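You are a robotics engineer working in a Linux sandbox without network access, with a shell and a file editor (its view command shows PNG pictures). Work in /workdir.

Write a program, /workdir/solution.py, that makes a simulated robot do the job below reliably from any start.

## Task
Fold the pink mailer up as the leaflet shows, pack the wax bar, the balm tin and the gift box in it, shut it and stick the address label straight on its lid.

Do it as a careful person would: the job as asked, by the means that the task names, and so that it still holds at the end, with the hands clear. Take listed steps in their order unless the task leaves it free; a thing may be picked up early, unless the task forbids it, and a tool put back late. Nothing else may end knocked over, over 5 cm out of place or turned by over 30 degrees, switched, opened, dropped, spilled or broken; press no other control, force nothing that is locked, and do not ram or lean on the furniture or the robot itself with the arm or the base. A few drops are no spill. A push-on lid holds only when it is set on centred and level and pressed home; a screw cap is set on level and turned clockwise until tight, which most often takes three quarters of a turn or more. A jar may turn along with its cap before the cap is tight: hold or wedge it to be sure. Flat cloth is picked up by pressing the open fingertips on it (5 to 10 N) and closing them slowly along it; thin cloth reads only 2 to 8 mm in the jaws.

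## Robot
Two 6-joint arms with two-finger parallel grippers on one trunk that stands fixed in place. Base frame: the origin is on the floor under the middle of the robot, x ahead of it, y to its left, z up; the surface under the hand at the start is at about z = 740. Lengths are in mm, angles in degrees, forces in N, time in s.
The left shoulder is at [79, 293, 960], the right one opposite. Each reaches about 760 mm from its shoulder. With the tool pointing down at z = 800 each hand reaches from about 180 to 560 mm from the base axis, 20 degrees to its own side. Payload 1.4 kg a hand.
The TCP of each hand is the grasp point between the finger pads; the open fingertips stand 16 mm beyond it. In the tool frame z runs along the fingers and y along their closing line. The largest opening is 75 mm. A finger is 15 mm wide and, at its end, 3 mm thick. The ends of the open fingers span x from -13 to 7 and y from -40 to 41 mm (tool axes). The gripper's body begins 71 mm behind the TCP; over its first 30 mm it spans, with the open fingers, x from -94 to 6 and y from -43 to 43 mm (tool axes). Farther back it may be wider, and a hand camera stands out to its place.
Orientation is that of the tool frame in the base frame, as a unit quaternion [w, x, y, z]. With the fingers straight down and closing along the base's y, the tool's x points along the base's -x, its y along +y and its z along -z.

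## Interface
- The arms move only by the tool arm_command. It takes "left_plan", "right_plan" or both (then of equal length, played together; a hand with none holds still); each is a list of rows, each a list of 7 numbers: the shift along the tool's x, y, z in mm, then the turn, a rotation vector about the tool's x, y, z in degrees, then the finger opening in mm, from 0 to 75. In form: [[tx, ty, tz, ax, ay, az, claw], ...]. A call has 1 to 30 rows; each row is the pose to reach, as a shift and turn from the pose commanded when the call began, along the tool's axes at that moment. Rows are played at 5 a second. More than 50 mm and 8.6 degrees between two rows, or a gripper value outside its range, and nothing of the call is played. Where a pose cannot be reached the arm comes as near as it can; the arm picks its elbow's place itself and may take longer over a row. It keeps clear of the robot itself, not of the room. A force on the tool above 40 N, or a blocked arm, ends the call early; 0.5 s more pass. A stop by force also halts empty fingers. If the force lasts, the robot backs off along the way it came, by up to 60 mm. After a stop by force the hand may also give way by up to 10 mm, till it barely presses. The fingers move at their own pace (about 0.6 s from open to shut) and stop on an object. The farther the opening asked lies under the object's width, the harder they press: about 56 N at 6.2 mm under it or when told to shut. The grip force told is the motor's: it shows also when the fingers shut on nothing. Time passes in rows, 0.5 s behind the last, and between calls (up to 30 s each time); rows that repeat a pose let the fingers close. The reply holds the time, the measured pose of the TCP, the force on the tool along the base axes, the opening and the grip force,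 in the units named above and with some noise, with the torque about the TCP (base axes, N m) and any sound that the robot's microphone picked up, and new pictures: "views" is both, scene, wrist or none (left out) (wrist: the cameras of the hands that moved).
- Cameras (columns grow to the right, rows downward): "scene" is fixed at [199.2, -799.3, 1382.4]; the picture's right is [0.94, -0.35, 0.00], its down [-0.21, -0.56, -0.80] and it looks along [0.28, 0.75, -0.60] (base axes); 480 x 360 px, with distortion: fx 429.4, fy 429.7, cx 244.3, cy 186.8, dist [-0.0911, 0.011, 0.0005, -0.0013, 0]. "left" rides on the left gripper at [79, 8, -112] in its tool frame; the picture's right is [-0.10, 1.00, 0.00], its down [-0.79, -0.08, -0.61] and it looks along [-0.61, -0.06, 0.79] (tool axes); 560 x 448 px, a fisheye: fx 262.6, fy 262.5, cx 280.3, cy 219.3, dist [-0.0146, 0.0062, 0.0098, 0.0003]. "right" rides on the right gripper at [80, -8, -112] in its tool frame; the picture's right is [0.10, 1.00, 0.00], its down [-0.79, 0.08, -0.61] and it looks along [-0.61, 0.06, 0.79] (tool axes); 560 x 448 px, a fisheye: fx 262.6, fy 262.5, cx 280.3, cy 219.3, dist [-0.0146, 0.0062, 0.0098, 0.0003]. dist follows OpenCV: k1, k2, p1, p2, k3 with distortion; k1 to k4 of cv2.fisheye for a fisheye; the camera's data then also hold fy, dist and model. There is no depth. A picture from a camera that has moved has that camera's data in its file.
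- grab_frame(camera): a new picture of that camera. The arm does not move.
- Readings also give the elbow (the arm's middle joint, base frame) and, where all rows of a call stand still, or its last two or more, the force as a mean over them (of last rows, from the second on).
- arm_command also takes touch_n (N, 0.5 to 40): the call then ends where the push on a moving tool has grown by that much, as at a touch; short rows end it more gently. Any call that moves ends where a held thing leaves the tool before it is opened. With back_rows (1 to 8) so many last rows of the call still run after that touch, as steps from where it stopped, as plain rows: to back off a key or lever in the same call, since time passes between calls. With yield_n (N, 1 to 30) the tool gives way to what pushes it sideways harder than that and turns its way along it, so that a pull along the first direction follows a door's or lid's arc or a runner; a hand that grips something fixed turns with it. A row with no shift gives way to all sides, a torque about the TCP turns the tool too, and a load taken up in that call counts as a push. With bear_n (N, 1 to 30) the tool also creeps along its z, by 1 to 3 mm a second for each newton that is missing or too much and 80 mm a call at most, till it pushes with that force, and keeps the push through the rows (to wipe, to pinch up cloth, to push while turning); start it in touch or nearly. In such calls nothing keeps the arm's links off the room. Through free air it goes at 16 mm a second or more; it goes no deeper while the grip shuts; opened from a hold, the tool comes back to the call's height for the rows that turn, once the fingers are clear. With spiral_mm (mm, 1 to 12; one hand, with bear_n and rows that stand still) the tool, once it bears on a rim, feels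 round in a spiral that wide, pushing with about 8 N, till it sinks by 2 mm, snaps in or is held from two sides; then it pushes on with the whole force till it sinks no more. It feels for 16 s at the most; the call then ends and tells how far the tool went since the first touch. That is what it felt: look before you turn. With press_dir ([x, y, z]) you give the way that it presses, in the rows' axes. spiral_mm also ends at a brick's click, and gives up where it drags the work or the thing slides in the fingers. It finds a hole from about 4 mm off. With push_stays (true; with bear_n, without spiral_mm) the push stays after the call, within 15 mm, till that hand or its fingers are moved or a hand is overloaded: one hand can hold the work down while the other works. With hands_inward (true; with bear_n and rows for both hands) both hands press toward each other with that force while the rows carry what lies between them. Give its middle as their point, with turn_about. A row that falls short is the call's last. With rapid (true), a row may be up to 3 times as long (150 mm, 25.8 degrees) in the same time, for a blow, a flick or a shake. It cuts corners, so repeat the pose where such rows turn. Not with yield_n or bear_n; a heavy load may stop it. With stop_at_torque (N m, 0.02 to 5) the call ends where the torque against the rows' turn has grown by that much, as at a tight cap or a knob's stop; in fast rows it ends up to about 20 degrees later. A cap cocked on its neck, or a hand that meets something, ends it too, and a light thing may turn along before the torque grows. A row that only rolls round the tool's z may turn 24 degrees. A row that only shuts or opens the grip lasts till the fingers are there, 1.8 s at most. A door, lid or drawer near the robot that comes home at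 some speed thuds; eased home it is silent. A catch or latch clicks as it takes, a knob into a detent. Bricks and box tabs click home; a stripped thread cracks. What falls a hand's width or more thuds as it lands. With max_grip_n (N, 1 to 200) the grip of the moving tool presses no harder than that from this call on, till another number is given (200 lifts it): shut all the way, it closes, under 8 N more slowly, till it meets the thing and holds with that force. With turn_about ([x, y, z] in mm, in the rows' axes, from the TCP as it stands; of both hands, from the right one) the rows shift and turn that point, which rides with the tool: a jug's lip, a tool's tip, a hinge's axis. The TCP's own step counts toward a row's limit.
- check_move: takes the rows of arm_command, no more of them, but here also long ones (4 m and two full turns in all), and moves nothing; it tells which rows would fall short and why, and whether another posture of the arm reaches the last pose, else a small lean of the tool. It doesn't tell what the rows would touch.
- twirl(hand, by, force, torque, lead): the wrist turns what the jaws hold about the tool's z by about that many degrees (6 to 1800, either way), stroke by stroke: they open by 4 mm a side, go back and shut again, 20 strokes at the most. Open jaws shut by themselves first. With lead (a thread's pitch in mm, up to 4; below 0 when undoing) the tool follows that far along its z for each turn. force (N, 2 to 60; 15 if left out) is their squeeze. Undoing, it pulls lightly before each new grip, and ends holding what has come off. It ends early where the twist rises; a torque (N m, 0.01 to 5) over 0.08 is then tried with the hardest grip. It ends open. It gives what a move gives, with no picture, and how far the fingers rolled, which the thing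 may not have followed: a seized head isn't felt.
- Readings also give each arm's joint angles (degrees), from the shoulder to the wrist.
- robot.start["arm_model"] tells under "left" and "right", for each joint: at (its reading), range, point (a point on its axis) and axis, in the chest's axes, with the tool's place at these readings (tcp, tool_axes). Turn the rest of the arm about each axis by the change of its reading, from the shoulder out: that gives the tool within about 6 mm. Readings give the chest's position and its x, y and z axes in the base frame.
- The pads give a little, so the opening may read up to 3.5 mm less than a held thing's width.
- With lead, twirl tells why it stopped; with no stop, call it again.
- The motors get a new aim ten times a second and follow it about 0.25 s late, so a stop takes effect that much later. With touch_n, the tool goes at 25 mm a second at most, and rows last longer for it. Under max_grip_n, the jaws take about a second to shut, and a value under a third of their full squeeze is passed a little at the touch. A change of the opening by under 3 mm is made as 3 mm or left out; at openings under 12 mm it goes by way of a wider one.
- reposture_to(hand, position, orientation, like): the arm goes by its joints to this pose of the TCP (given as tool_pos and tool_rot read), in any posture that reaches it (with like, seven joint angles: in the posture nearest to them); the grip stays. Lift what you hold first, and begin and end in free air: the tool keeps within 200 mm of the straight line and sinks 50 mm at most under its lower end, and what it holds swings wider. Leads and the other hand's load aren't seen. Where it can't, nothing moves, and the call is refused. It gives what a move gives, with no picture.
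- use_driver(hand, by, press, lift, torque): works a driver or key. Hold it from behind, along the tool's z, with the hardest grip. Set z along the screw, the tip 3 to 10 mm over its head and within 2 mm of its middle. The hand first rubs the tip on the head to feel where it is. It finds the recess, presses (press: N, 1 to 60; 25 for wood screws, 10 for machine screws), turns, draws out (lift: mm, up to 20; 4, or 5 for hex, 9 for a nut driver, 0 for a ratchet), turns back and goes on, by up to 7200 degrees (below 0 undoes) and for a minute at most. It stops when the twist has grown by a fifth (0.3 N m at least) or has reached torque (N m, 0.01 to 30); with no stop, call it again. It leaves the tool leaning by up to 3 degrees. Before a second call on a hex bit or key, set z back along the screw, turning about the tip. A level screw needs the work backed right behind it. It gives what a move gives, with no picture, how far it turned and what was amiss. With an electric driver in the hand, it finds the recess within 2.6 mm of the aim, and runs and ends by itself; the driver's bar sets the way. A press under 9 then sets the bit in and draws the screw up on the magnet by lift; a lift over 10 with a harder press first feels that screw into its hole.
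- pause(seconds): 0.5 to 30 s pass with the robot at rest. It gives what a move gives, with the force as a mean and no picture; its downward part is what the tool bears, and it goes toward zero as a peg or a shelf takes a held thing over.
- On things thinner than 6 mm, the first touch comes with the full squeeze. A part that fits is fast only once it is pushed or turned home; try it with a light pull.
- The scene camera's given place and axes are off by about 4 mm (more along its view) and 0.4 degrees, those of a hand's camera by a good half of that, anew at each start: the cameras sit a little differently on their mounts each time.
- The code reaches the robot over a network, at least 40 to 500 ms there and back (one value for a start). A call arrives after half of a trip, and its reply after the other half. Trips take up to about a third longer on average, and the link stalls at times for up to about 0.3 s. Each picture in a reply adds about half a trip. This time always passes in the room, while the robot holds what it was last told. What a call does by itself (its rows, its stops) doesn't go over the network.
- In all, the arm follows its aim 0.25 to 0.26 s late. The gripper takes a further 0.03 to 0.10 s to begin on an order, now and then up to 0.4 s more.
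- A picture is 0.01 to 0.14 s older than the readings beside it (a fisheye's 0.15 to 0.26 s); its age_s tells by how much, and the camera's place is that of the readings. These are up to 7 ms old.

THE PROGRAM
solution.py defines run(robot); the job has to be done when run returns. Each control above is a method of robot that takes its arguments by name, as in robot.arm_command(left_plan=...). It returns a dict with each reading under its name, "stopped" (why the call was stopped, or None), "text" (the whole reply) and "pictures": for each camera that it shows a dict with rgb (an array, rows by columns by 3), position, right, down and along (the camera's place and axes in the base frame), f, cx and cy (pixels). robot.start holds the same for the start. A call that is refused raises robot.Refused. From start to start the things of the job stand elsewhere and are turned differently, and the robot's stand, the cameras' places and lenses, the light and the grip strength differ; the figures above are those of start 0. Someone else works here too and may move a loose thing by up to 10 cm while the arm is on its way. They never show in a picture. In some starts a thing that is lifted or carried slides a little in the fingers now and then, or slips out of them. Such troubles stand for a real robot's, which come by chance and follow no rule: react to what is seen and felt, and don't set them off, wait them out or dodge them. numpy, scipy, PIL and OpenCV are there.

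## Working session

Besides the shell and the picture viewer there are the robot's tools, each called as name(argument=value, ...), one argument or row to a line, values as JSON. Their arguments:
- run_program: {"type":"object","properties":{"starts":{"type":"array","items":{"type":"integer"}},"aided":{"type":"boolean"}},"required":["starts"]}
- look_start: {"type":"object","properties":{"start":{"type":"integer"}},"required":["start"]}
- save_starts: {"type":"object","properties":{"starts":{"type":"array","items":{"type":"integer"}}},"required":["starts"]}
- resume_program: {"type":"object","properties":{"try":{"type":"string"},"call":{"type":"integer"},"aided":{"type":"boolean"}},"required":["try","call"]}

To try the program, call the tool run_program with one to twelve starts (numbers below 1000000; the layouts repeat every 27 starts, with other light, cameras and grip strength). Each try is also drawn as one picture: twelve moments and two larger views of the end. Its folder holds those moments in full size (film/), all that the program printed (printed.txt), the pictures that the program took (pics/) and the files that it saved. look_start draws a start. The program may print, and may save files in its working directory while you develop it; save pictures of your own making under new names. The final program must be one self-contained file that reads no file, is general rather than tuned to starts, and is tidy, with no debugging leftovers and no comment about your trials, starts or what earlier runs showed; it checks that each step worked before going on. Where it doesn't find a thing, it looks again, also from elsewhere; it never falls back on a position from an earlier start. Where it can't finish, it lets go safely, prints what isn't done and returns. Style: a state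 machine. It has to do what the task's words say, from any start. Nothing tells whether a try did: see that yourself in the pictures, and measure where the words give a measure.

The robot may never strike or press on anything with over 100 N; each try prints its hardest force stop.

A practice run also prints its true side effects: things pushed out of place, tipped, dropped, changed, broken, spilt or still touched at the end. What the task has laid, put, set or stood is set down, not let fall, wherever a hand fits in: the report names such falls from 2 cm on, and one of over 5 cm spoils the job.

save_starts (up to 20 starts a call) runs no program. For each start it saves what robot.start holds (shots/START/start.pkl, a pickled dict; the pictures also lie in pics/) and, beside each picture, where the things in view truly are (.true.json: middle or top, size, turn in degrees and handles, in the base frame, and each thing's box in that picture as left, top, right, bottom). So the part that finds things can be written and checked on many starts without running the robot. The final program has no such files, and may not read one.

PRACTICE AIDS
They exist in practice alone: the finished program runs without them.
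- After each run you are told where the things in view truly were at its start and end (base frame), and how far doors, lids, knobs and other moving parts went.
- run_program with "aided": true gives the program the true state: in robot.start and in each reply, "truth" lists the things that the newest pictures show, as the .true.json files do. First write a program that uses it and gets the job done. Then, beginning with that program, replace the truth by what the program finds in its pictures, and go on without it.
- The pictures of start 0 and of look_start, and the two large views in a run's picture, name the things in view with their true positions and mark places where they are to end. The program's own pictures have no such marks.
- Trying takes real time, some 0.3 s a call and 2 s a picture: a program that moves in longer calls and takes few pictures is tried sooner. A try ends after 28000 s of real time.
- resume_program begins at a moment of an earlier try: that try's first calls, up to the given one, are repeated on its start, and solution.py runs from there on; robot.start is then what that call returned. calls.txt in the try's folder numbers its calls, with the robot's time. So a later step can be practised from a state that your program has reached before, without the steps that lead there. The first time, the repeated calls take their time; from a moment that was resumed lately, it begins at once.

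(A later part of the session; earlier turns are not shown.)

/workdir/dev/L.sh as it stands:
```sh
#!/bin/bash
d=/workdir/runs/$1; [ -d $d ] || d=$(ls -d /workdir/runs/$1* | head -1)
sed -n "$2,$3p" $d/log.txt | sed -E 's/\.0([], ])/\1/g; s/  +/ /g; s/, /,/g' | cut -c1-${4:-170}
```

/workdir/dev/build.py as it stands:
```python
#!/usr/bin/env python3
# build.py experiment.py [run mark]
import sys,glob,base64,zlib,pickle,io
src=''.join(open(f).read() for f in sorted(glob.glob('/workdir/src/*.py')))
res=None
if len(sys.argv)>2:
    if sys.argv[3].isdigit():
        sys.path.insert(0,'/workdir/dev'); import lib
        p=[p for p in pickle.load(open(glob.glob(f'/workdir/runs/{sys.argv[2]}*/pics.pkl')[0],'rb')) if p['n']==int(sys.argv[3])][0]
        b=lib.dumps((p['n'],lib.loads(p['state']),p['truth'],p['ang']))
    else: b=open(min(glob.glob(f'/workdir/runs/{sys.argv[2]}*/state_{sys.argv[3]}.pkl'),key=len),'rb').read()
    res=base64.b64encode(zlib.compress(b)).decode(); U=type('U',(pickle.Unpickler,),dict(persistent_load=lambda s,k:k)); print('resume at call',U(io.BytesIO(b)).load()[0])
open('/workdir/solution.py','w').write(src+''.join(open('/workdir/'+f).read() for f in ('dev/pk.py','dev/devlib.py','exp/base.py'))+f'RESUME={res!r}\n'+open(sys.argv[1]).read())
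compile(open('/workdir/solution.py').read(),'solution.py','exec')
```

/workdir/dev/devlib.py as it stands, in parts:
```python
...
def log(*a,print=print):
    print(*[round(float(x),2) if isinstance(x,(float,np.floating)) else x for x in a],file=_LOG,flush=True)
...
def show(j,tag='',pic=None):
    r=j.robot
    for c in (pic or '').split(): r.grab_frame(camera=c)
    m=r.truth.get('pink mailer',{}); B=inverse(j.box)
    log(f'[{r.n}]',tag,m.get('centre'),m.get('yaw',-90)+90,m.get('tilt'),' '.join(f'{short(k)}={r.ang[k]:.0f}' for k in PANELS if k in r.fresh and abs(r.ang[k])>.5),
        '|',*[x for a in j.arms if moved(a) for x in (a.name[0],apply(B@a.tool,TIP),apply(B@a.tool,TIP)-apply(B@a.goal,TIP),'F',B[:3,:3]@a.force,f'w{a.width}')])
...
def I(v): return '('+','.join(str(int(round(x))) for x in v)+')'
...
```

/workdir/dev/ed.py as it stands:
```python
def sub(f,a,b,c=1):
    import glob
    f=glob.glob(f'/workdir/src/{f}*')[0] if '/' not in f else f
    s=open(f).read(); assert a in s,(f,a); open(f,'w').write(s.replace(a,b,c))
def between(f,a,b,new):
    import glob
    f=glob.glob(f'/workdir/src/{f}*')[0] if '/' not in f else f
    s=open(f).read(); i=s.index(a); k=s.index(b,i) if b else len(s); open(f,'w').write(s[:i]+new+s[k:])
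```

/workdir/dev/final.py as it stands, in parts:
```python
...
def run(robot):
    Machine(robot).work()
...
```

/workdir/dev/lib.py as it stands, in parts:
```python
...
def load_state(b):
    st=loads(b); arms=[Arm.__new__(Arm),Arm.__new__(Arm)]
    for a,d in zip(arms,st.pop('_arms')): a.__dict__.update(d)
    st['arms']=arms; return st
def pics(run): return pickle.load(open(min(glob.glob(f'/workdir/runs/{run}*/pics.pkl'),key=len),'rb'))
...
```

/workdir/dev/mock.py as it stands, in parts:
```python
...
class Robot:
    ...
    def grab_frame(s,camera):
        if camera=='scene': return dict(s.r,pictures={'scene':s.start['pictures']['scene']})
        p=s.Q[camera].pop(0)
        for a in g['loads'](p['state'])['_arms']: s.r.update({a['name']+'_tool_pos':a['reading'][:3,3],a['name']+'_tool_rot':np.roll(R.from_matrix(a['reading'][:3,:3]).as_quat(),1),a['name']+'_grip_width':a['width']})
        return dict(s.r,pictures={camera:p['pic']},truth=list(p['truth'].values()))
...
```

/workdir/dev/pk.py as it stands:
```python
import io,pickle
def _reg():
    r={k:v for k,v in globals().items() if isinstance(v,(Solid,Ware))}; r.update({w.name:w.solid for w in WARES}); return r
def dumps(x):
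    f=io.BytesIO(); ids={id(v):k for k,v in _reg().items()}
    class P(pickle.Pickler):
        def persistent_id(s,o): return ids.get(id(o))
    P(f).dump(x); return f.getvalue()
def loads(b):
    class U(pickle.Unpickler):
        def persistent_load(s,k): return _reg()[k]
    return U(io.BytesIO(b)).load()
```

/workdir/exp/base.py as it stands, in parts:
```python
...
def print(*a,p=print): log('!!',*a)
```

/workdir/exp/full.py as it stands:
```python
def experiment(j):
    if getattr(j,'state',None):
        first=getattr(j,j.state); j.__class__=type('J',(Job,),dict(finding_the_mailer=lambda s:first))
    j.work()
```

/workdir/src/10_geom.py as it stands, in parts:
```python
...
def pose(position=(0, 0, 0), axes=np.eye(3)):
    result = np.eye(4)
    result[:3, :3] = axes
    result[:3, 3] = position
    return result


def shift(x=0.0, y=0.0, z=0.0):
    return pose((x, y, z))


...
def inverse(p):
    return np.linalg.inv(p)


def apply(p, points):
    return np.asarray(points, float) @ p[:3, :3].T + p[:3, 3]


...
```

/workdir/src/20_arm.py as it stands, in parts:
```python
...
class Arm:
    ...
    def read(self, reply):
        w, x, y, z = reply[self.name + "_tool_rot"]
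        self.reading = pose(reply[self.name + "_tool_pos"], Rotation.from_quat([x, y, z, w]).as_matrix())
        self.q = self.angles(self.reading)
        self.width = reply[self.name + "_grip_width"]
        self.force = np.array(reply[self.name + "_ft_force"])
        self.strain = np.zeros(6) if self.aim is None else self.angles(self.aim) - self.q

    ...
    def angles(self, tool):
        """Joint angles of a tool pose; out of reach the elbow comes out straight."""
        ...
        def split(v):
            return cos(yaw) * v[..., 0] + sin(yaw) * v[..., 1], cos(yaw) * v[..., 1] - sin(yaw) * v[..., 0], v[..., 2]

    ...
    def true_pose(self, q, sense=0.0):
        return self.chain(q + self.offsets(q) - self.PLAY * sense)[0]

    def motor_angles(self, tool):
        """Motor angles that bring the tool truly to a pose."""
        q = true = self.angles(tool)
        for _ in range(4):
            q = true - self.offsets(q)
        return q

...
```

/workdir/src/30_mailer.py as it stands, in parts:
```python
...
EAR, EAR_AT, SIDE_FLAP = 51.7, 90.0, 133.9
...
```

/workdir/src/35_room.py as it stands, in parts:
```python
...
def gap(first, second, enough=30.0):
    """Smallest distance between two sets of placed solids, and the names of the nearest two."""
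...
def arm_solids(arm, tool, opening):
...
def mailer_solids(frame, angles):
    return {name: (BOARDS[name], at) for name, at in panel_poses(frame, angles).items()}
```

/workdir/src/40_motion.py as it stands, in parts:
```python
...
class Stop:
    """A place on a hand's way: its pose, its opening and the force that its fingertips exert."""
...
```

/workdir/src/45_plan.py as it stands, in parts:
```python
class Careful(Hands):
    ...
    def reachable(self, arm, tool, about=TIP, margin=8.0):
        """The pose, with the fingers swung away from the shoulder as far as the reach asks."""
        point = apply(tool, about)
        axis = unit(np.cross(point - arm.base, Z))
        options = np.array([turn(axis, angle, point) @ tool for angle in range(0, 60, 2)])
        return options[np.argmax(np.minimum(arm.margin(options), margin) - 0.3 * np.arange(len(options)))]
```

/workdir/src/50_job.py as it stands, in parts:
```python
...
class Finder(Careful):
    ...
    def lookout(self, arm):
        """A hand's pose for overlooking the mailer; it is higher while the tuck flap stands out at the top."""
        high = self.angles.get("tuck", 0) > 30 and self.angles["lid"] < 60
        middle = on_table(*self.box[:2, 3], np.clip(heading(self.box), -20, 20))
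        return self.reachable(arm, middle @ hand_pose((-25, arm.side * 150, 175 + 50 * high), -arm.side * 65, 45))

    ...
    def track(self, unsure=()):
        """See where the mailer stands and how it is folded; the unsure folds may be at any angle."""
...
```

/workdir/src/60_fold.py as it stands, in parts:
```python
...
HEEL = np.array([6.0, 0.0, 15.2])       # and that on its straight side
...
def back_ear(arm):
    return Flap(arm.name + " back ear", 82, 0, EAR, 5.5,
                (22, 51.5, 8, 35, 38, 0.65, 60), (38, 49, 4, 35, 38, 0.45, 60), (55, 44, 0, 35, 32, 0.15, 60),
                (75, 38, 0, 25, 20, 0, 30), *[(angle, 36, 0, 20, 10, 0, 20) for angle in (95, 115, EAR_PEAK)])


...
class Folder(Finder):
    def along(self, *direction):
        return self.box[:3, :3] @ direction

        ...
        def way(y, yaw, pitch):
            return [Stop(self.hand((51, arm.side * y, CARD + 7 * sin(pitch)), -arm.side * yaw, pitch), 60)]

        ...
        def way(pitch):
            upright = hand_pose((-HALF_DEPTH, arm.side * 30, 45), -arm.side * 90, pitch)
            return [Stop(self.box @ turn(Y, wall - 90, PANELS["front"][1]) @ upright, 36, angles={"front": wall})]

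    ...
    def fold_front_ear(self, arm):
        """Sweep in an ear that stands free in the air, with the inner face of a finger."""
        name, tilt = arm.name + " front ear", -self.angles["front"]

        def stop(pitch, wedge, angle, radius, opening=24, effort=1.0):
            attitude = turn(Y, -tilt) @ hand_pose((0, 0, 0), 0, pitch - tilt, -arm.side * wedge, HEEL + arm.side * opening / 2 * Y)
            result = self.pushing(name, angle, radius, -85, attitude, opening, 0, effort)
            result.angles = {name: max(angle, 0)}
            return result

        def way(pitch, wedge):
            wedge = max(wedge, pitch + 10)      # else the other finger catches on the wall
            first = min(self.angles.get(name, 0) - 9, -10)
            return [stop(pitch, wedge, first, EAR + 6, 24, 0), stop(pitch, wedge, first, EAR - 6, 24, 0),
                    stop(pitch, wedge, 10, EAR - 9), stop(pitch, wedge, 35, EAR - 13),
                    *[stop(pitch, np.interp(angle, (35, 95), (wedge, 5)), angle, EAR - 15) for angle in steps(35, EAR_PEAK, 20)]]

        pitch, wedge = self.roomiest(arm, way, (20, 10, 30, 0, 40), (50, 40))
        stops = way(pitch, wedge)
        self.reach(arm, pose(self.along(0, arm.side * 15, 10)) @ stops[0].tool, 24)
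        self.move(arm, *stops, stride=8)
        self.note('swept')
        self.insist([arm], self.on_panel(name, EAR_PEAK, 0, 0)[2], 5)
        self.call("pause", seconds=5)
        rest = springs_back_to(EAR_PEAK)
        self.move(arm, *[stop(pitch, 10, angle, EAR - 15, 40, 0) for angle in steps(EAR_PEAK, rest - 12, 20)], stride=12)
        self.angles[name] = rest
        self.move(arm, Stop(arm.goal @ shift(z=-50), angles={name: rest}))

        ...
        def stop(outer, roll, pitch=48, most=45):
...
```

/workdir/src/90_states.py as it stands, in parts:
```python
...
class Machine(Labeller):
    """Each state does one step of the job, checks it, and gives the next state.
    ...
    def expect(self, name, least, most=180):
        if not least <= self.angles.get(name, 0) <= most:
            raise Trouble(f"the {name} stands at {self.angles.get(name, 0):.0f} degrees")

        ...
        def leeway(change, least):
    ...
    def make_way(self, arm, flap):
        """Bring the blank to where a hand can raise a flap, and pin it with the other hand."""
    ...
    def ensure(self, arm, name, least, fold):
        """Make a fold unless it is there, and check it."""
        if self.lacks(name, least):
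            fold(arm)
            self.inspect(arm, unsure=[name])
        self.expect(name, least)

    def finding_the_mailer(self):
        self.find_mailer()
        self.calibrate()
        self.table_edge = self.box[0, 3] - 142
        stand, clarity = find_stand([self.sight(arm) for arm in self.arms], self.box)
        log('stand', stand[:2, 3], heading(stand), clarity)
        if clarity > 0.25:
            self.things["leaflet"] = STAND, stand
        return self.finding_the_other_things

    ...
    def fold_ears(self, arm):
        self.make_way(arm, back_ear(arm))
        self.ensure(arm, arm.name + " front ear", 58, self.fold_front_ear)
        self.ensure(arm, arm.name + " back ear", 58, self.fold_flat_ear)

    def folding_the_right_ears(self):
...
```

```bash
cd /workdir && sed -n 60,77p runs/148_start1020/log.txt | cut -c1-200; cat dev/devlib.py | cut -c1-240 | head -70; ls runs/148_start1020/pics | grep png | sed -n 44,66p | tr '\n' ' '
```

```text
[169] over RBE=145 | r (77,-52,27) (1,4,-2) F(0,-1,1) w21
[174] seen (419,-118,9) [ 0.6  0.5 -0.5] sh1.00 RBE=75/75
== mark folding_the_left_ears 174 t 421.4
[179] seen (418,-118,9) [ 0.   0.3 -0.1] sh0.99 
   place [ 380. -106.    0.   18.   18.]
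    pin (35, 90, 35) []
[184] seen (418,-120,9) [-0.6 -1.3 -0.1] sh0.99 
    fold_front_ear (30, 40) [(10, 'knuckles', 'o knuckles', 8)]
[186] swept [419.0, -119.0, 741.0] 10.0 0 front=79.0 LFE=-2 RBE=75 | l (-41,44,37) (-9,-10,-2) F(-1,2,1) w24 r (49,-33,7) (-3,1,0) F(1,-2,30) w60
[192] seen (419,-119,10) [ 0.3 -0.2  0. ] sh1.00 LFE=-1

!! Trouble while folding the left ears: the left front ear stands at -1 degrees.
[194] seen (419,-118,10) [ 0.3 -0.1  0. ] sh0.99 
== mark folding_the_left_ears+ 194 t 472.7
   place [ 380. -106.    0.   18.   18.]
    fold_front_ear (30, 40) [(8, 'knuckles', 'o knuckles', 8)]
[196] swept front=68.4 LFE=146 | l (-36,50,36) (-6,-3,-2) F(-1,4,0) w24
[202] seen (419,-118,10) [0.4 0.  0. ] sh0.99 LFE=90
# ---- development only
import pickle, base64, zlib, time, traceback, json
np.set_printoptions(precision=1,suppress=True,linewidth=220)
_LOG=open('log.txt','w')
def log(*a,print=print):
    print(*[round(float(x),2) if isinstance(x,(float,np.floating)) else x for x in a],file=_LOG,flush=True)
NAMES={'front wall':'front','back wall':'back','lid':'lid','tuck flap':'tuck'}
for _s in('left','right'):
    for _a,_b in(('front ear',)*2,('back ear',)*2,('lid wing','wing'),('outer wall','outer'),('wall top','top'),('inner wall','inner')): NAMES[f'{_s} {_a}']=f'{_s} {_b}'
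class Rec:
    def __init__(s,robot,n=0):
        s.r=robot; s.start=robot.start; s.Refused=robot.Refused; s.n=n; s.truth={}; s.ang={}; s.job=None; s.fresh=[]; s.take(robot.start); s.pics=[]
    def take(s,r):
        s.fresh=[]
        for t in r.get('truth',[]):
            s.truth[t['name']]=t; k=NAMES.get(t['name'][12:])
            if k: s.ang[k]=t['now']; s.fresh.append(k)
        for w in('front','back'):
            for k in [k for k in s.fresh if k.endswith(w+' ear')][:1]:
                if w not in s.fresh:
                    a=np.array(s.truth['pink mailer '+k]['axis'])*(1 if k[0]=='l' else -1); s.ang[w]=float(atan2(abs(a[2]),np.sign(a[0])*np.hypot(a[0],a[1]))); s.fresh.append(w); s.truth.pop(f'pink mailer {w} wall',0)
    def __getattr__(s,n):
        def f(**kw):
            try: r=getattr(s.r,n)(**kw)
            finally: s.n+=1
            s.take(r)
            for l in r['text'].split('\n'):
                if l and not l.startswith(('clock','left_','right_','chest','taken','stops so')) and 'joints allow' not in l: log('  !',s.n,l)
            for c,p in r['pictures'].items():
                j=s.job
                s.pics.append(dict(n=s.n,cam=c,pic=p,truth=dict(s.truth),ang=dict(s.ang),fresh=s.fresh,state=j and dumps(state_of(j))))
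            return r
        return f
def state_of(j):
    d={k:v for k,v in j.__dict__.items() if k not in('robot','left','right','arms','reply','interrupted','step')}
    d['_arms']=[dict(a.__dict__) for a in j.arms]; return d
def mark(j,name):
    import os
    while os.path.exists(f'state_{name}.pkl'): name+='+'
    open(f'state_{name}.pkl','wb').write(dumps((j.robot.n,state_of(j),j.robot.truth,j.robot.ang))); log('== mark',name,j.robot.n,'t',j.reply.get('clock'))
def short(k): return ''.join(w[0].upper() for w in k.split()) if ' ' in k else k
def show(j,tag='',pic=None):
    r=j.robot
    for c in (pic or '').split(): r.grab_frame(camera=c)
    m=r.truth.get('pink mailer',{}); B=inverse(j.box)
    log(f'[{r.n}]',tag,m.get('centre'),m.get('yaw',-90)+90,m.get('tilt'),' '.join(f'{short(k)}={r.ang[k]:.0f}' for k in PANELS if k in r.fresh and abs(r.ang[k])>.5),
        '|',*[x for a in j.arms if moved(a) for x in (a.name[0],apply(B@a.tool,TIP),apply(B@a.tool,TIP)-apply(B@a.goal,TIP),'F',B[:3,:3]@a.force,f'w{a.width}')])
def run(robot):
    t0=time.time()
    if RESUME:
        n,st,truth,ang=loads(zlib.decompress(base64.b64decode(RESUME))); rec=Rec(robot,n); rec.truth={**truth,**rec.truth}; rec.ang={**ang,**rec.ang}
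        j=Job.__new__(Job); j.arms=[Arm.__new__(Arm),Arm.__new__(Arm)]; j.left,j.right=j.arms
        for a,d in zip(j.arms,st.pop('_arms')): a.__dict__.update(d)
        j.__dict__.update(st); j.robot=rec; j.reply=robot.start
    else:
        rec=Rec(robot); j=Job(rec)
    rec.job=j
    try: experiment(j)
    except Exception: log("".join([l for l in traceback.format_exc().splitlines(True) if "~~" not in l and "^^" not in l][-5:])); print("CRASH")
    mark(j,'end'); log('real',time.time()-t0,'cpu',time.process_time(),'pics',len(rec.pics))
    pickle.dump(rec.pics,open('pics.pkl','wb'))
_LAST={}; DRY=0
def moved(a):
    p=np.r_[apply(a.tool,TIP),a.aim[:3,3],a.width]; m=np.abs(p-_LAST.get(a.name,0)).max()>1.5
    if m: _LAST[a.name]=p
    return m
class Aided:
    """truth in place of the tracker"""
    verbose=1; clicks=0
    def roomiest(j,arm,way,*ch,**kw):
138_right.png 142_left.png 143_right.png 148_left.png 149_right.png 171_left.png 172_right.png 176_left.png 178_right.png 182_left.png 183_right.png 194_left.png 195_right.png 209_left.png 210_right.png 214_left.png 215_right.png 220_left.png 221_right.png 229_left.png 230_right.png 231_left.png 232_right.png 
```

```bash
cd /workdir && cat > exp/x.py <<'E'
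def experiment(j):
    r=j.robot; a=j.left
    j.make_way(a,back_ear(a))
    log({k:round(v) for k,v in j.angles.items() if abs(v)>1})
    mv=j.move
    def move(arm,*stops,**k):
        for s in stops:
            mv(arm,s,**k); r.grab_frame(camera='left'); B=inverse(j.box); w=arm.width
            log(f'[{r.n}]',*[f'{r.ang[k]:.1f}' for k in('front','left front ear')],'heel',I(apply(B@a.tool,HEEL+w/2*Y)),'goal',I(apply(B@a.goal,HEEL+w/2*Y)),'other',I(apply(B@a.tool,HEEL-w/2*Y)),I(B[:3,:3]@a.force),w)
    j.move=move
    j.insist=lambda *a:1/0
    j.fold_front_ear(a)
E
python3 dev/build.py exp/x.py 148_start1020 folding_the_left_ears; sed -n 1,45p src/30_mailer*
```

```text
resume at call 174

# ---------------------------------------------------------------- the mailer
# Its frame lies on the table under the middle of its floor: x runs from the
# front wall to the lid, y to the left. Outlines are those of the flat blank.

CARD = 3.0
HALF_DEPTH, HALF_WIDTH, WALL = 56.5, 93.3, 65.0
LID_DEPTH, LID_HALF_WIDTH, WING = 109.1, 81.8, 55.7
EAR, EAR_AT, SIDE_FLAP = 51.7, 90.0, 133.9
SIDES = {1: "left", -1: "right"}


def _panels():
    """name -> (parent, point on the crease, crease axis, outline)."""
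    def whole(half):
        return half + [(x, -y) for x, y in half[::-1]]

    rim = HALF_DEPTH + WALL
    lip = rim + LID_DEPTH
    table = {
        "floor": (None, (0, 0), Z, whole([(-HALF_DEPTH, HALF_WIDTH), (HALF_DEPTH, HALF_WIDTH)])),
        "front": ("floor", (-HALF_DEPTH, 0), Y,
                  whole([(-111, 2.5), (-114, 8), (-rim, 10.5), (-rim, EAR_AT), (-HALF_DEPTH, EAR_AT)])),
        "back": ("floor", (HALF_DEPTH, 0), -Y, whole([(HALF_DEPTH, EAR_AT), (rim, EAR_AT)])),
        "lid": ("back", (rim, 0), -Y, whole([(rim, LID_HALF_WIDTH), (lip, LID_HALF_WIDTH)])),
        "tuck": ("lid", (lip, 0), -Y, whole([(lip, 77.4), (270, 77.1), (279, 74.3), (286, 67), (289, 58)])),
    }
    ear = [(58.8, EAR_AT), (59.1, 137.9), (62.6, 141.7), (102.9, 141.7), (117.1, 117), (119.3, EAR_AT)]
    wing = [(123.6, LID_HALF_WIDTH), (124.8, 89), (128.8, 100), (137.3, 112.3), (150.3, 124.6),
            (169.8, 137.5), (204.1, 137.5), (223.7, LID_HALF_WIDTH)]
    for side, name in SIDES.items():
        for part, parent, outline in [
            ("front ear", "front", [(-x, y) for x, y in ear[::-1]]),
            ("back ear", "back", ear),
            ("wing", "lid", wing),
            ("outer", "floor", [(-57.8, HALF_WIDTH), (-57.8, 158.3), (57.8, 158.3), (57.8, HALF_WIDTH)]),
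            ("top", name + " outer", [(-54, 158.3), (-53.8, 165.2), (53.8, 165.2), (54, 158.3)]),
            ("inner", name + " top", [(-53.8, 165.2), (-50.9, 227.2), (50.9, 227.2), (53.8, 165.2)]),
        ]:
            table[f"{name} {part}"] = (parent, (0, side * outline[0][1]), side * X,
                                       [(x, side * y) for x, y in outline][::side])
    return {name: (parent, np.r_[point, CARD / 2], axis, np.array([(x, y, CARD / 2) for x, y in outline]))
            for name, (parent, point, axis, outline) in table.items()}
```

resume_program(
  try="148_start1020",
  call=174,
  aided=true,
)

```text
start 1020: the program crashed; ended at 452 s after 13 calls; force stops 0; side effects: order box is still touched; order box left front ear is still touched; order box back is still touched; picture: runs/150_start1020/film.png
truly, at the start (base frame, mm): pink mailer middle [406.0, -129.0, 741.0], turned -68.0 degrees; wax bar middle [484.0, 183.0, 753.0], turned -118.0 degrees; pink mailer inside top [410.0, -127.0, 743.0], turned -68.0 degrees; balm tin middle [405.0, 221.0, 753.0], turned -107.0 degrees; gift box middle [563.0, 145.0, 753.0], turned -111.0 degrees; address label middle [448.0, -442.0, 815.0], turned -113.0 degrees; pink mailer front wall middle [324.0, -162.0, 741.0], turned to 0.0 degrees (shut 90.0, open 0.0); pink mailer right front ear middle [369.0, -268.0, 741.0], turned to -0.0 degrees (shut 90.0, open 0.0); pink mailer right outer wall middle [454.0, -245.0, 741.0], turned to -0.0 degrees (shut 90.0, open 0.0); pink mailer right wall top middle [468.0, -278.0, 741.0], turned to 0.0 degrees (shut 90.0, open 0.0); pink mailer left front ear middle [281.0, -56.0, 741.0], turned to -0.0 degrees (shut 90.0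, open 0.0); pink mailer right inner wall middle [481.0, -311.0, 741.0], turned to 0.0 degrees (shut 90.0, open 0.0); pink mailer back wall middle [488.0, -95.0, 741.0], turned to -0.0 degrees (shut 90.0, open 0.0); pink mailer left outer wall middle [358.0, -12.0, 741.0], turned to -0.0 degrees (shut 90.0, open 0.0); pink mailer right back ear middle [531.0, -201.0, 741.0], turned to 0.0 degrees (shut 90.0, open 0.0); pink mailer left wall top middle [344.0, 21.0, 741.0], turned to 0.0 degrees (shut 90.0, open 0.0)
truly, at the end (base frame, mm): pink mailer middle [419.0, -119.0, 741.0], turned -80.0 degrees; wax bar middle [484.0, 183.0, 753.0], turned -118.0 degrees; balm tin middle [405.0, 221.0, 753.0], turned -107.0 degrees; gift box middle [563.0, 145.0, 753.0], turned -111.0 degrees; address label middle [448.0, -442.0, 815.0], turned -113.0 degrees; pink mailer left front ear middle [325.0, -18.0, 766.0], turned to -8.6 degrees (shut 90.0, open 0.0); pink mailer back wall middle [507.0, -104.0, 741.0], turned to -0.0 degrees (shut 90.0, open 0.0); pink mailer right back ear middle [521.0, -199.0, 766.0], turned to 74.7 degrees (shut 90.0, open 0.0); pink mailer right outer wall middle [440.0, -243.0, 742.0], turned to 0.0 degrees (shut 90.0, open 0.0); pink mailer right front ear middle [383.0, -218.0, 781.0], turned to 83.9 degrees (shut 90.0, open 0.0); pink mailer left wall top middle [392.0, 41.0, 742.0], turned to 0.2 degrees (shut 90.0, open 0.0); pink mailer left outer wall middle [398.0, 6.0, 741.0], turned to -0.0 degrees (shut 90.0, open 0.0); pink mailer left inner wall middle [386.0, 76.0, 742.0], turned to -0.0 degrees (shut 90.0, open 0.0); pink mailer right wall top middle [446.0, -278.0, 742.0], turned to 0.1 degrees (shut 90.0, open 0.0); pink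 mailer front wall middle [346.0, -131.0, 769.0], turned to 58.4 degrees (shut 90.0, open 0.0); pink mailer lid middle [593.0, -89.0, 742.0], turned to 0.0 degrees (shut 90.0, open 0.0)
truly, parts that move: pink mailer front wall turns from 90 (shut) to 0 (open) degrees: 0 at the start, 0 to 147.2 on the way, 58.4 at the end; pink mailer right front ear turns from 90 (shut) to 0 (open) degrees: -0 at the start, -28 to 143.4 on the way, 83.9 at the end; pink mailer right outer wall turns from 90 (shut) to 0 (open) degrees: -0 at the start, -0 to 0.3 on the way, 0 at the end; pink mailer right wall top turns from 90 (shut) to 0 (open) degrees: 0 at the start, 0 to 0.1 on the way, 0.1 at the end; pink mailer left front ear turns from 90 (shut) to 0 (open) degrees: -0 at the start, -28 to 0.2 on the way, -8.6 at the end; pink mailer right inner wall turns from 90 (shut) to 0 (open) degrees: 0 at the start, 0 to 0 on the way, -0 at the end; pink mailer back wall turns from 90 (shut) to 0 (open) degrees: -0 at the start, -0 to 0.2 on the way, -0 at the end; pink mailer left outer wall turns from 90 (shut) to 0 (open) degrees: -0 at the start, -0 to 0.2 on the way, -0 at the end
Traceback (most recent call last):
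  File "solution.py", line 2754, in run
    mark(j,'end'); log('real',time.time()-t0,'cpu',time.process_time(),'pics',len(rec.pics))
    ~~~~^^^^^^^^^
  File "solution.py", line 2734, in mark
    open(f'state_{name}.pkl','wb').write(dumps((j.robot.n,state_of(j),j.robot.truth,j.robot.ang))); log('== mark',name,j.robot.n,'t',j.reply.get('clock'))
                                         ~~~~~^^^^^^^^^^^^^^^^^^^^^^^^^^^^^^^^^^^^^^^^^^^^^^^^^^^
  File "solution.py", line 2690, in dumps
    P(f).dump(x); return f.getvalue()
    ~~~~~~~~~^^^
AttributeError: Can't get local object 'experiment.<locals>.move'
```

```bash
cd /workdir && cp bak/final_149.py solution.py; dev/L.sh 150 1 20 200; ls runs/150_start1020/pics | grep png | tail -14 | tr '\n' ' '
```

```text
[179] seen (418,-118,9) [-0.1 0.3 -0.2] sh0.99 front=74/74 LFE=-12/-12 RFE=85/84 RBE=75/75
 place [ 380. -106. 0. 18. 18.]
 pin (35,90,35) []
[184] seen (418,-120,9) [-0.9 -1.4 -0.2] sh0.99 
{'front': 74,'left front ear': -12,'right front ear': 84,'right back ear': 76}
 fold_front_ear (30,40) [(10,'knuckles','o knuckles',8)]
 File "solution.py",line 2725,in f
 s.pics.append(dict(n=s.n,cam=c,pic=p,truth=dict(s.truth),ang=dict(s.ang),fresh=s.fresh,state=j and dumps(state_of(j))))
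 File "solution.py",line 2690,in dumps
 P(f).dump(x); return f.getvalue()
AttributeError: Can't get local object 'experiment.<locals>.move'

!! CRASH
211_right.png 215_left.png 216_right.png 220_left.png 221_right.png 225_left.png 
```

```bash
cd /workdir && cat > /tmp/e.py <<'E'
exec(open('/workdir/dev/lib.py').read())
from multiprocessing import Pool
def one(run):
    out=[]
    try: P=pics(run)
    except Exception: return out
    L=open(f'/workdir/runs/{run}/log.txt').read()
    for m in re.finditer(r'\[(\d+)\] swept[^|]*?([LR])FE=(-?\d+)',L):
        n=int(m[1]); p=[p for p in P if p['n']<n][-1]
        row=[run[:14],n,m[2],m[3]]
        for off in ((0,15,10),(0,32,10),(-8,32,10),(-10,40,5)):
            j=Machine.__new__(Machine); j.__dict__.update(load_state(p['state'])); j.left,j.right=j.arms
            arm=j.right if j.left.holding else j.left
            gaps=[]
            def swing(t,o):
                a=arm.wanted; b=arm.motor_angles(t[arm]); M={k:v for k,v in mailer_solids(j.box,j.angles).items() if 'front' in k}
                for s in np.linspace(0,1,40):
                    S=arm_solids(arm,arm.true_pose(a+(b-a)*s),arm.opening+(o[arm]-arm.opening)*s)
                    gaps.append(gap(S,M,30)[0])
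                arm.wanted=b; arm.opening=o[arm]
            j.swing=swing
            def reach(a,t,o): Machine.reach(j,a,pose(j.along(off[0],a.side*(off[1]-15),off[2]-10))@t,o); raise StopIteration
            j.reach=reach
            try: j.fold_front_ear(arm)
            except StopIteration: row.append(round(min(gaps)))
            except NoRoom: row.append('noroom')
        out.append(row)
    return out
runs=[d.split('/')[-1] for d in sorted(glob.glob('/workdir/runs/148_*'))]
for o in Pool(6).map(one,runs): print(' | '.join(' '.join(map(str,r[(i>0):])) for i,r in enumerate(o)))
E
python3 /tmp/e.py
```

```text
148_start1002 107 L -12 3 7 6 9 | 150 L 150 5 8 5 7
148_start1012 106 L -14 3 6 5 9 | 139 L 147 5 8 5 7
148_start1013 122 L -12 4 8 6 9 | 153 L 148 5 11 7 8
148_start1014 107 R 142 4 8 7 9 | 138 L 146 5 9 6 7
148_start1015 116 R 141 4 8 6 9 | 149 L 151 4 9 6 8
148_start1016 117 R 141 3 6 6 9 | 150 L 147 5 8 5 14
148_start1017 116 R 146 4 7 6 10 | 159 L 151 5 8 6 8
148_start1018 125 L -1 -1 7 8 10 | 158 L 142 3 5 4 7
148_start1019 116 R 142 3 8 6 10 | 149 L 122 4 5 2 14
148_start1020 155 R 143 3 6 8 12 | 186 L -2 2 6 5 14 | 196 L 146 2 6 7 11
148_start1021 122 R 143 3 6 7 11 | 155 L 150 5 8 5 15
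148_start1022 179 L -7 5 9 7 11 | 212 L 134 4 12 13 15
```

```bash
cd /workdir && cat > /tmp/ed1.py <<'E'
exec(open('dev/ed.py').read())
sub('60','''        def way(pitch, wedge):
            wedge = max(wedge, pitch + 10)      # else the other finger catches on the wall
            first = min(self.angles.get(name, 0) - 9, -10)
            return [stop(pitch, wedge, first, EAR + 6, 24, 0), stop(pitch, wedge, first, EAR - 6, 24, 0),
''','''        def way(beside, pitch, wedge):
            wedge = max(wedge, pitch + 10)      # else the other finger catches on the wall
            first = min(self.angles.get(name, 0) - 10, -10)
            beyond, behind = [stop(pitch, wedge, first, radius, 24, 0) for radius in (EAR + 6, EAR - 6)]
            return [Stop(pose(self.along(-10, arm.side * beside, 5)) @ beyond.tool, 24), beyond, behind,
''')
sub('60','''        pitch, wedge = self.roomiest(arm, way, (20, 10, 30, 0, 40), (50, 40))
        stops = way(pitch, wedge)
        self.reach(arm, pose(self.along(0, arm.side * 15, 10)) @ stops[0].tool, 24)
''','''        beside, pitch, wedge = self.roomiest(arm, way, (42, 30), (20, 10, 30, 0, 40), (50, 40))
        start, *stops = way(beside, pitch, wedge)
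        self.reach(arm, start.tool, start.opening)
''')
sub('90','''        self.ensure(arm, arm.name + " front ear", 58, self.fold_front_ear)
''','''        self.ensure(arm, arm.name + " front ear", 58, self.fold_front_ear)
        self.confirm(arm, arm.name + " front ear", 58)
''')
sub('90','''    def finding_the_mailer(self):
''','''    def confirm(self, arm, name, least):
        """Check a fold from a second place, as a flap that stands edge on to the camera does not show."""
        self.reach(arm, self.reachable(arm, shift(50) @ self.lookout(arm)), 75)
        self.track([name])
        self.expect(name, least)

    def finding_the_mailer(self):
''')
E
python3 /tmp/ed1.py && cat > /tmp/e.py <<'E'
exec(open('/workdir/dev/lib.py').read())
from multiprocessing import Pool
def one(run):
    out=[]
    try: P=pics(run)
    except Exception: return out
    L=open(f'/workdir/runs/{run}/log.txt').read()
    for m in re.finditer(r'fold_front_ear (\(.*?\)).*\n(?:.*\n){0,2}?\[(\d+)\] swept',L):
        n=int(m[2]); p=[p for p in P if p['n']<n][-1]
        row=[run[:14],m[1]]
        j=Machine.__new__(Machine); j.__dict__.update(load_state(p['state'])); j.left,j.right=j.arms
        arm=j.right if j.left.holding else j.left
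        gaps=[]
        def swing(t,o):
            a=arm.wanted; b=arm.motor_angles(t[arm]); M={k:v for k,v in mailer_solids(j.box,j.angles).items() if 'front' in k}
            for s in np.linspace(0,1,40):
                S=arm_solids(arm,arm.true_pose(a+(b-a)*s),arm.opening+(o[arm]-arm.opening)*s)
                gaps.append(gap(S,M,30))
            arm.wanted=b; arm.opening=o[arm]
        j.swing=swing
        def roomiest(a,way,*c,**k):
            b=Machine.roomiest(j,a,way,*c,**k)
            if c[0]==(42,30): row.extend([b,round(j.leeway(a,way(*b))),round(j.leeway(a,way(*b)[1:]))])
            return b
        j.roomiest=roomiest
        def move(*a,**k): raise StopIteration
        j.move=move
        try: j.fold_front_ear(arm)
        except StopIteration: row+=['gap',round(min(g[0] for g in gaps)),'look',round(j.leeway(arm,[Stop(j.reachable(arm,shift(50)@j.lookout(arm)),75)]))]
        except NoRoom: row.append('noroom')
        out.append(row)
    return out
runs=[d.split('/')[-1] for d in sorted(glob.glob('/workdir/runs/148_*')+glob.glob('/workdir/runs/140_*')+glob.glob('/workdir/runs/139_*'))]
for o in Pool(6).map(one,runs):
    if o: print(' | '.join(' '.join(map(str,r[(i>0):])) for i,r in enumerate(o)).replace(', ',','))
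E
python3 /tmp/e.py
```

```text
140_start324 (30,50) (42,30,50) 9 9 gap 8 look 12
140_start325 (30,50) (42,30,50) 10 10 gap 8 look 12
140_start326 (30,50) (42,20,50) 6 6 gap 10 look 12
140_start329 (40,40) (42,30,50) 9 9 gap 9 look 12
140_start331 (40,40) (42,30,50) 9 9 gap 8 look 12
140_start341 (30,50) (42,30,50) 9 9 gap 16 look 12
140_start343 (30,50) (42,30,50) 9 9 gap 8 look 12
140_start345 (20,50) (42,20,50) 6 6 gap 9 look 12
140_start346 (40,40) (42,30,50) 9 9 gap 10 look 12
140_start348 (40,40) (42,30,50) 9 9 gap 8 look 12 | (40,50) (42,30,50) 2 2 gap 30 look 12
140_start349 (40,40) (42,30,50) 9 9 gap 7 look 12
148_start1002 (30,50) (42,30,50) 9 9 gap 9 look 12
148_start1012 (30,50) (42,30,50) 9 9 gap 7 look 12
148_start1013 (20,50) (42,10,50) 6 6 gap 11 look 12
148_start1014 (30,50) (42,30,50) 10 10 gap 8 look 12
148_start1015 (40,50) (42,30,50) 9 9 gap 8 look 12
148_start1016 (30,50) (42,30,50) 9 9 gap 15 look 12
148_start1017 (30,50) (42,30,50) 9 9 gap 9 look 12
148_start1018 (40,50) (42,40,50) 12 12 gap 8 look 12
148_start1019 (40,50) (42,30,50) 10 10 gap 8 look 12
148_start1020 (30,40) (42,20,50) 6 6 gap 10 look 12 | (30,40) (42,30,40) 8 8 gap 11 look 12
148_start1021 (30,50) (42,30,50) 9 9 gap 16 look 12
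148_start1022 (40,50) (42,40,50) 12 12 gap 16 look 12
```

```bash
cd /workdir && sed -i 's/TRIES=4/TRIES=5/' exp/base.py && python3 dev/build.py exp/full.py
```

```text
(no output)
```

run_program(
  starts=[3025,3026,3028,3029,3031,3033,3034,3036,3041,3043,3044,3045],
  aided=true,
)

```text
start 3025: the program ran to its end; ended at 1414 s after 584 calls; force stops 0; side effects: none; picture: runs/151_start3025/film.png
truly, at the start (base frame, mm): pink mailer middle [430.0, -45.0, 741.0], turned -74.0 degrees; wax bar middle [477.0, 277.0, 753.0], turned -96.0 degrees; pink mailer inside top [434.0, -44.0, 743.0], turned -74.0 degrees; balm tin middle [389.0, 282.0, 753.0], turned -85.0 degrees; gift box middle [565.0, 272.0, 753.0], turned -89.0 degrees; address label middle [472.0, -365.0, 815.0], turned -92.0 degrees; pink mailer left inner wall middle [376.0, 144.0, 741.0], turned to 0.0 degrees (shut 90.0, open 0.0); pink mailer front wall middle [344.0, -69.0, 741.0], turned to 0.0 degrees (shut 90.0, open 0.0); pink mailer right front ear middle [377.0, -180.0, 741.0], turned to -0.0 degrees (shut 90.0, open 0.0); pink mailer left wall top middle [386.0, 110.0, 741.0], turned to 0.0 degrees (shut 90.0, open 0.0); pink mailer left outer wall middle [396.0, 76.0, 741.0], turned to -0.0 degrees (shut 90.0, open 0.0); pink mailer left front ear middle [314.0, 42.0, 741.0], turned to -0.0 degrees (shut 90.0, open 0.0); order tray middle [477.0, 277.0, 744.0], turned -93.0 degrees; pink mailer right outer wall middle [464.0, -167.0, 741.0], turned to -0.0 degrees (shut 90.0, open 0.0); pink mailer left back ear middle [483.0, 89.0, 741.0], turned to 0.0 degrees (shut 90.0, open 0.0); pink mailer right wall top middle [474.0, -201.0, 741.0],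 turned to 0.0 degrees (shut 90.0, open 0.0)
truly, at the end (base frame, mm): address label middle [424.0, -32.0, 806.0], turned -91.0 degrees; pink mailer left wall top middle [422.0, 81.0, 807.0], turned to 88.1 degrees (shut 90.0, open 0.0); pink mailer right wall top middle [421.0, -99.0, 807.0], turned to 89.3 degrees (shut 90.0, open 0.0); pink mailer left lid wing middle [424.0, 73.0, 780.0], turned to 89.1 degrees (shut 90.0, open 0.0); pink mailer left outer wall middle [422.0, 85.0, 774.0], turned to 89.6 degrees (shut 90.0, open 0.0); pink mailer left inner wall middle [422.0, 77.0, 775.0], turned to 91.2 degrees (shut 90.0, open 0.0); pink mailer right lid wing middle [422.0, -91.0, 780.0], turned to 89.1 degrees (shut 90.0, open 0.0); pink mailer right outer wall middle [421.0, -102.0, 774.0], turned to 89.6 degrees (shut 90.0, open 0.0); pink mailer right inner wall middle [421.0, -95.0, 775.0], turned to 90.1 degrees (shut 90.0, open 0.0); pink mailer lid middle [422.0, -9.0, 804.0], turned to 91.3 degrees (shut 90.0, open 0.0); pink mailer front wall middle [365.0, -9.0, 774.0], turned to 89.3 degrees (shut 90.0, open 0.0); order tray middle [477.0, 277.0, 744.0], turned -93.0 degrees; label feeder middle [510.0, -366.0, 777.0], turned -92.0 degrees
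truly, parts that move: pink mailer left inner wall turns from 90 (shut) to 0 (open) degrees: 0 at the start, 0 to 109.6 on the way, 91.2 at the end; pink mailer front wall turns from 90 (shut) to 0 (open) degrees: 0 at the start, 0 to 146.9 on the way, 89.3 at the end; pink mailer right front ear turns from 90 (shut) to 0 (open) degrees: -0 at the start, -27.9 to 143.8 on the way, 89.5 at the end; pink mailer left wall top turns from 90 (shut) to 0 (open) degrees: 0 at the start, 0 to 98.1 on the way, 88.1 at the end; pink mailer left outer wall turns from 90 (shut) to 0 (open) degrees: -0 at the start, -0 to 95.5 on the way, 89.6 at the end; pink mailer left front ear turns from 90 (shut) to 0 (open) degrees: -0 at the start, -27.9 to 150.7 on the way, 89.5 at the end; pink mailer right outer wall turns from 90 (shut) to 0 (open) degrees: -0 at the start, -0 to 95.3 on the way, 89.6 at the end; pink mailer left back ear turns from 90 (shut) to 0 (open) degrees: 0 at the start, 0 to 144 on the way, 89.5 at the end

start 3026: the program ran to its end; ended at 1454 s after 538 calls; force stops 0; side effects: none; picture: runs/151_start3026/film.png
truly, at the start (base frame, mm): pink mailer middle [358.0, -97.0, 741.0], turned -100.0 degrees; wax bar middle [405.0, 232.0, 753.0], turned -88.0 degrees; pink mailer inside top [362.0, -98.0, 743.0], turned -100.0 degrees; balm tin middle [318.0, 224.0, 753.0], turned -77.0 degrees; gift box middle [493.0, 240.0, 753.0], turned -81.0 degrees; address label middle [403.0, -415.0, 815.0], turned -79.0 degrees; pink mailer front wall middle [270.0, -82.0, 741.0], turned to 0.0 degrees (shut 90.0, open 0.0); pink mailer right front ear middle [252.0, -195.0, 741.0], turned to -0.0 degrees (shut 90.0, open 0.0);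 pink mailer right outer wall middle [336.0, -221.0, 741.0], turned to -0.0 degrees (shut 90.0, open 0.0); pink mailer left inner wall middle [391.0, 97.0, 741.0], turned to 0.0 degrees (shut 90.0, open 0.0); pink mailer left front ear middle [291.0, 31.0, 741.0], turned to -0.0 degrees (shut 90.0, open 0.0); order tray middle [405.0, 232.0, 744.0], turned -85.0 degrees; pink mailer right wall top middle [330.0, -257.0, 741.0], turned to 0.0 degrees (shut 90.0, open 0.0); pink mailer left wall top middle [385.0, 62.0, 741.0], turned to 0.0 degrees (shut 90.0, open 0.0); pink mailer back wall middle [445.0, -112.0, 741.0], turned to -0.0 degrees (shut 90.0, open 0.0); pink mailer left outer wall middle [379.0, 27.0, 741.0], turned to -0.0 degrees (shut 90.0, open 0.0)
truly, at the end (base frame, mm): address label middle [444.0, -23.0, 806.0], turned -75.0 degrees; pink mailer left wall top middle [408.0, 85.0, 806.0], turned to 90.5 degrees (shut 90.0, open 0.0); pink mailer right wall top middle [456.0, -89.0, 807.0], turned to 88.2 degrees (shut 90.0, open 0.0); pink mailer left lid wing middle [412.0, 78.0, 780.0], turned to 89.6 degrees (shut 90.0, open 0.0); pink mailer left outer wall middle [407.0, 89.0, 774.0], turned to 89.6 degrees (shut 90.0, open 0.0); pink mailer right lid wing middle [455.0, -81.0, 780.0], turned to 89.1 degrees (shut 90.0, open 0.0); pink mailer right outer wall middle [457.0, -92.0, 774.0], turned to 89.6 degrees (shut 90.0, open 0.0); pink mailer left inner wall middle [409.0, 82.0, 774.0], turned to 88.9 degrees (shut 90.0, open 0.0); pink mailer right inner wall middle [455.0, -85.0, 775.0], turned to 91.1 degrees (shut 90.0, open 0.0); pink mailer lid middle [433.0, -2.0, 804.0], turned to 91.3 degrees (shut 90.0, open 0.0); order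 tray middle [405.0, 232.0, 744.0], turned -85.0 degrees; pink mailer front wall middle [378.0, -17.0, 774.0], turned to 89.3 degrees (shut 90.0, open 0.0); label feeder middle [440.0, -408.0, 777.0], turned -79.0 degrees; mailer leaflet middle [785.0, -92.0, 873.0], turned -84.0 degrees
truly, parts that move: pink mailer front wall turns from 90 (shut) to 0 (open) degrees: 0 at the start, 0 to 147.4 on the way, 89.3 at the end; pink mailer right front ear turns from 90 (shut) to 0 (open) degrees: -0 at the start, -28.8 to 141.9 on the way, 89.5 at the end; pink mailer right outer wall turns from 90 (shut) to 0 (open) degrees: -0 at the start, -0 to 94.7 on the way, 89.6 at the end; pink mailer left inner wall turns from 90 (shut) to 0 (open) degrees: 0 at the start, 0 to 98.9 on the way, 88.9 at the end; pink mailer left front ear turns from 90 (shut) to 0 (open) degrees: -0 at the start, -28.8 to 148.2 on the way, 89.5 at the end; pink mailer right wall top turns from 90 (shut) to 0 (open) degrees: 0 at the start, 0 to 98.1 on the way, 88.2 at the end; pink mailer left wall top turns from 90 (shut) to 0 (open) degrees: 0 at the start, 0 to 98.2 on the way, 90.5 at the end; pink mailer back wall turns from 90 (shut) to 0 (open) degrees: -0 at the start, -0 to 91.2 on the way, 91.1 at the end

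start 3028: the program ran to its end; ended at 1440 s after 606 calls; force stops 1, the hardest at 40 N; side effects: none; picture: runs/151_start3028/film.png
truly, at the start (base frame, mm): pink mailer middle [452.0, -150.0, 741.0], turned -86.0 degrees; wax bar middle [523.0, 169.0, 753.0], turned -98.0 degrees; pink mailer inside top [456.0, -150.0, 743.0], turned -86.0 degrees; balm tin middle [436.0, 177.0, 753.0], turned -87.0 degrees; gift box middle [611.0, 162.0, 753.0], turned -91.0 degrees; address label middle [502.0, -453.0, 815.0], turned -115.0 degrees; pink mailer right front ear middle [372.0, -271.0, 741.0], turned to -0.0 degrees (shut 90.0, open 0.0); pink mailer right inner wall middle [464.0, -347.0, 741.0], turned to 0.0 degrees (shut 90.0, open 0.0); label feeder middle [536.0, -469.0, 777.0], turned -115.0 degrees; pink mailer right wall top middle [462.0, -312.0, 741.0], turned to 0.0 degrees (shut 90.0, open 0.0); pink mailer right outer wall middle [460.0, -276.0, 741.0], turned to -0.0 degrees (shut 90.0, open 0.0); pink mailer front wall middle [364.0, -156.0, 741.0], turned to 0.0 degrees (shut 90.0, open 0.0); order tray middle [523.0, 169.0, 744.0], turned -95.0 degrees
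truly, at the end (base frame, mm): address label middle [418.0, -36.0, 806.0], turned -94.0 degrees; pink mailer left wall top middle [423.0, 77.0, 807.0], turned to 90.3 degrees (shut 90.0, open 0.0); pink mailer right wall top middle [414.0, -103.0, 807.0], turned to 89.1 degrees (shut 90.0, open 0.0); pink mailer left lid wing middle [424.0, 69.0, 780.0], turned to 89.4 degrees (shut 90.0, open 0.0); pink mailer left outer wall middle [423.0, 80.0, 774.0], turned to 89.6 degrees (shut 90.0, open 0.0); pink mailer right lid wing middle [415.0, -96.0, 780.0], turned to 89.1 degrees (shut 90.0, open 0.0); pink mailer right outer wall middle [414.0, -107.0, 774.0], turned to 89.6 degrees (shut 90.0, open 0.0); pink mailer left inner wall middle [423.0, 73.0, 774.0], turned to 89.0 degrees (shut 90.0, open 0.0); pink mailer right inner wall middle [414.0, -100.0, 775.0], turned to 90.3 degrees (shut 90.0, open 0.0); pink mailer lid middle [419.0, -13.0, 804.0], turned to 91.3 degrees (shut 90.0, open 0.0); pink mailer front wall middle [362.0, -10.0, 774.0], turned to 89.3 degrees (shut 90.0, open 0.0); order tray middle [523.0, 169.0, 744.0], turned -95.0 degrees; label feeder middle [536.0, -469.0, 777.0], turned -115.0 degrees
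truly, parts that move: pink mailer right front ear turns from 90 (shut) to 0 (open) degrees: -0 at the start, -27.9 to 141.6 on the way, 89.5 at the end; pink mailer right inner wall turns from 90 (shut) to 0 (open) degrees: 0 at the start, 0 to 105.4 on the way, 90.3 at the end; pink mailer right wall top turns from 90 (shut) to 0 (open) degrees: 0 at the start, 0 to 98.7 on the way, 89.1 at the end; pink mailer right outer wall turns from 90 (shut) to 0 (open) degrees: -0 at the start, -0 to 95.2 on the way, 89.6 at the end; pink mailer front wall turns from 90 (shut) to 0 (open) degrees: 0 at the start, 0 to 146.6 on the way, 89.3 at the end; pink mailer left inner wall turns from 90 (shut) to 0 (open) degrees: 0 at the start, 0 to 99.9 on the way, 89 at the end; pink mailer left wall top turns from 90 (shut) to 0 (open) degrees: 0 at the start, 0 to 98.1 on the way, 90.3 at the end; pink mailer left front ear turns from 90 (shut) to 0 (open) degrees: -0 at the start, -27.9 to 148.5 on the way, 89.5 at the end

start 3029: the program ran to its end; ended at 1358 s after 565 calls; force stops 0; side effects: none; picture: runs/151_start3029/film.png
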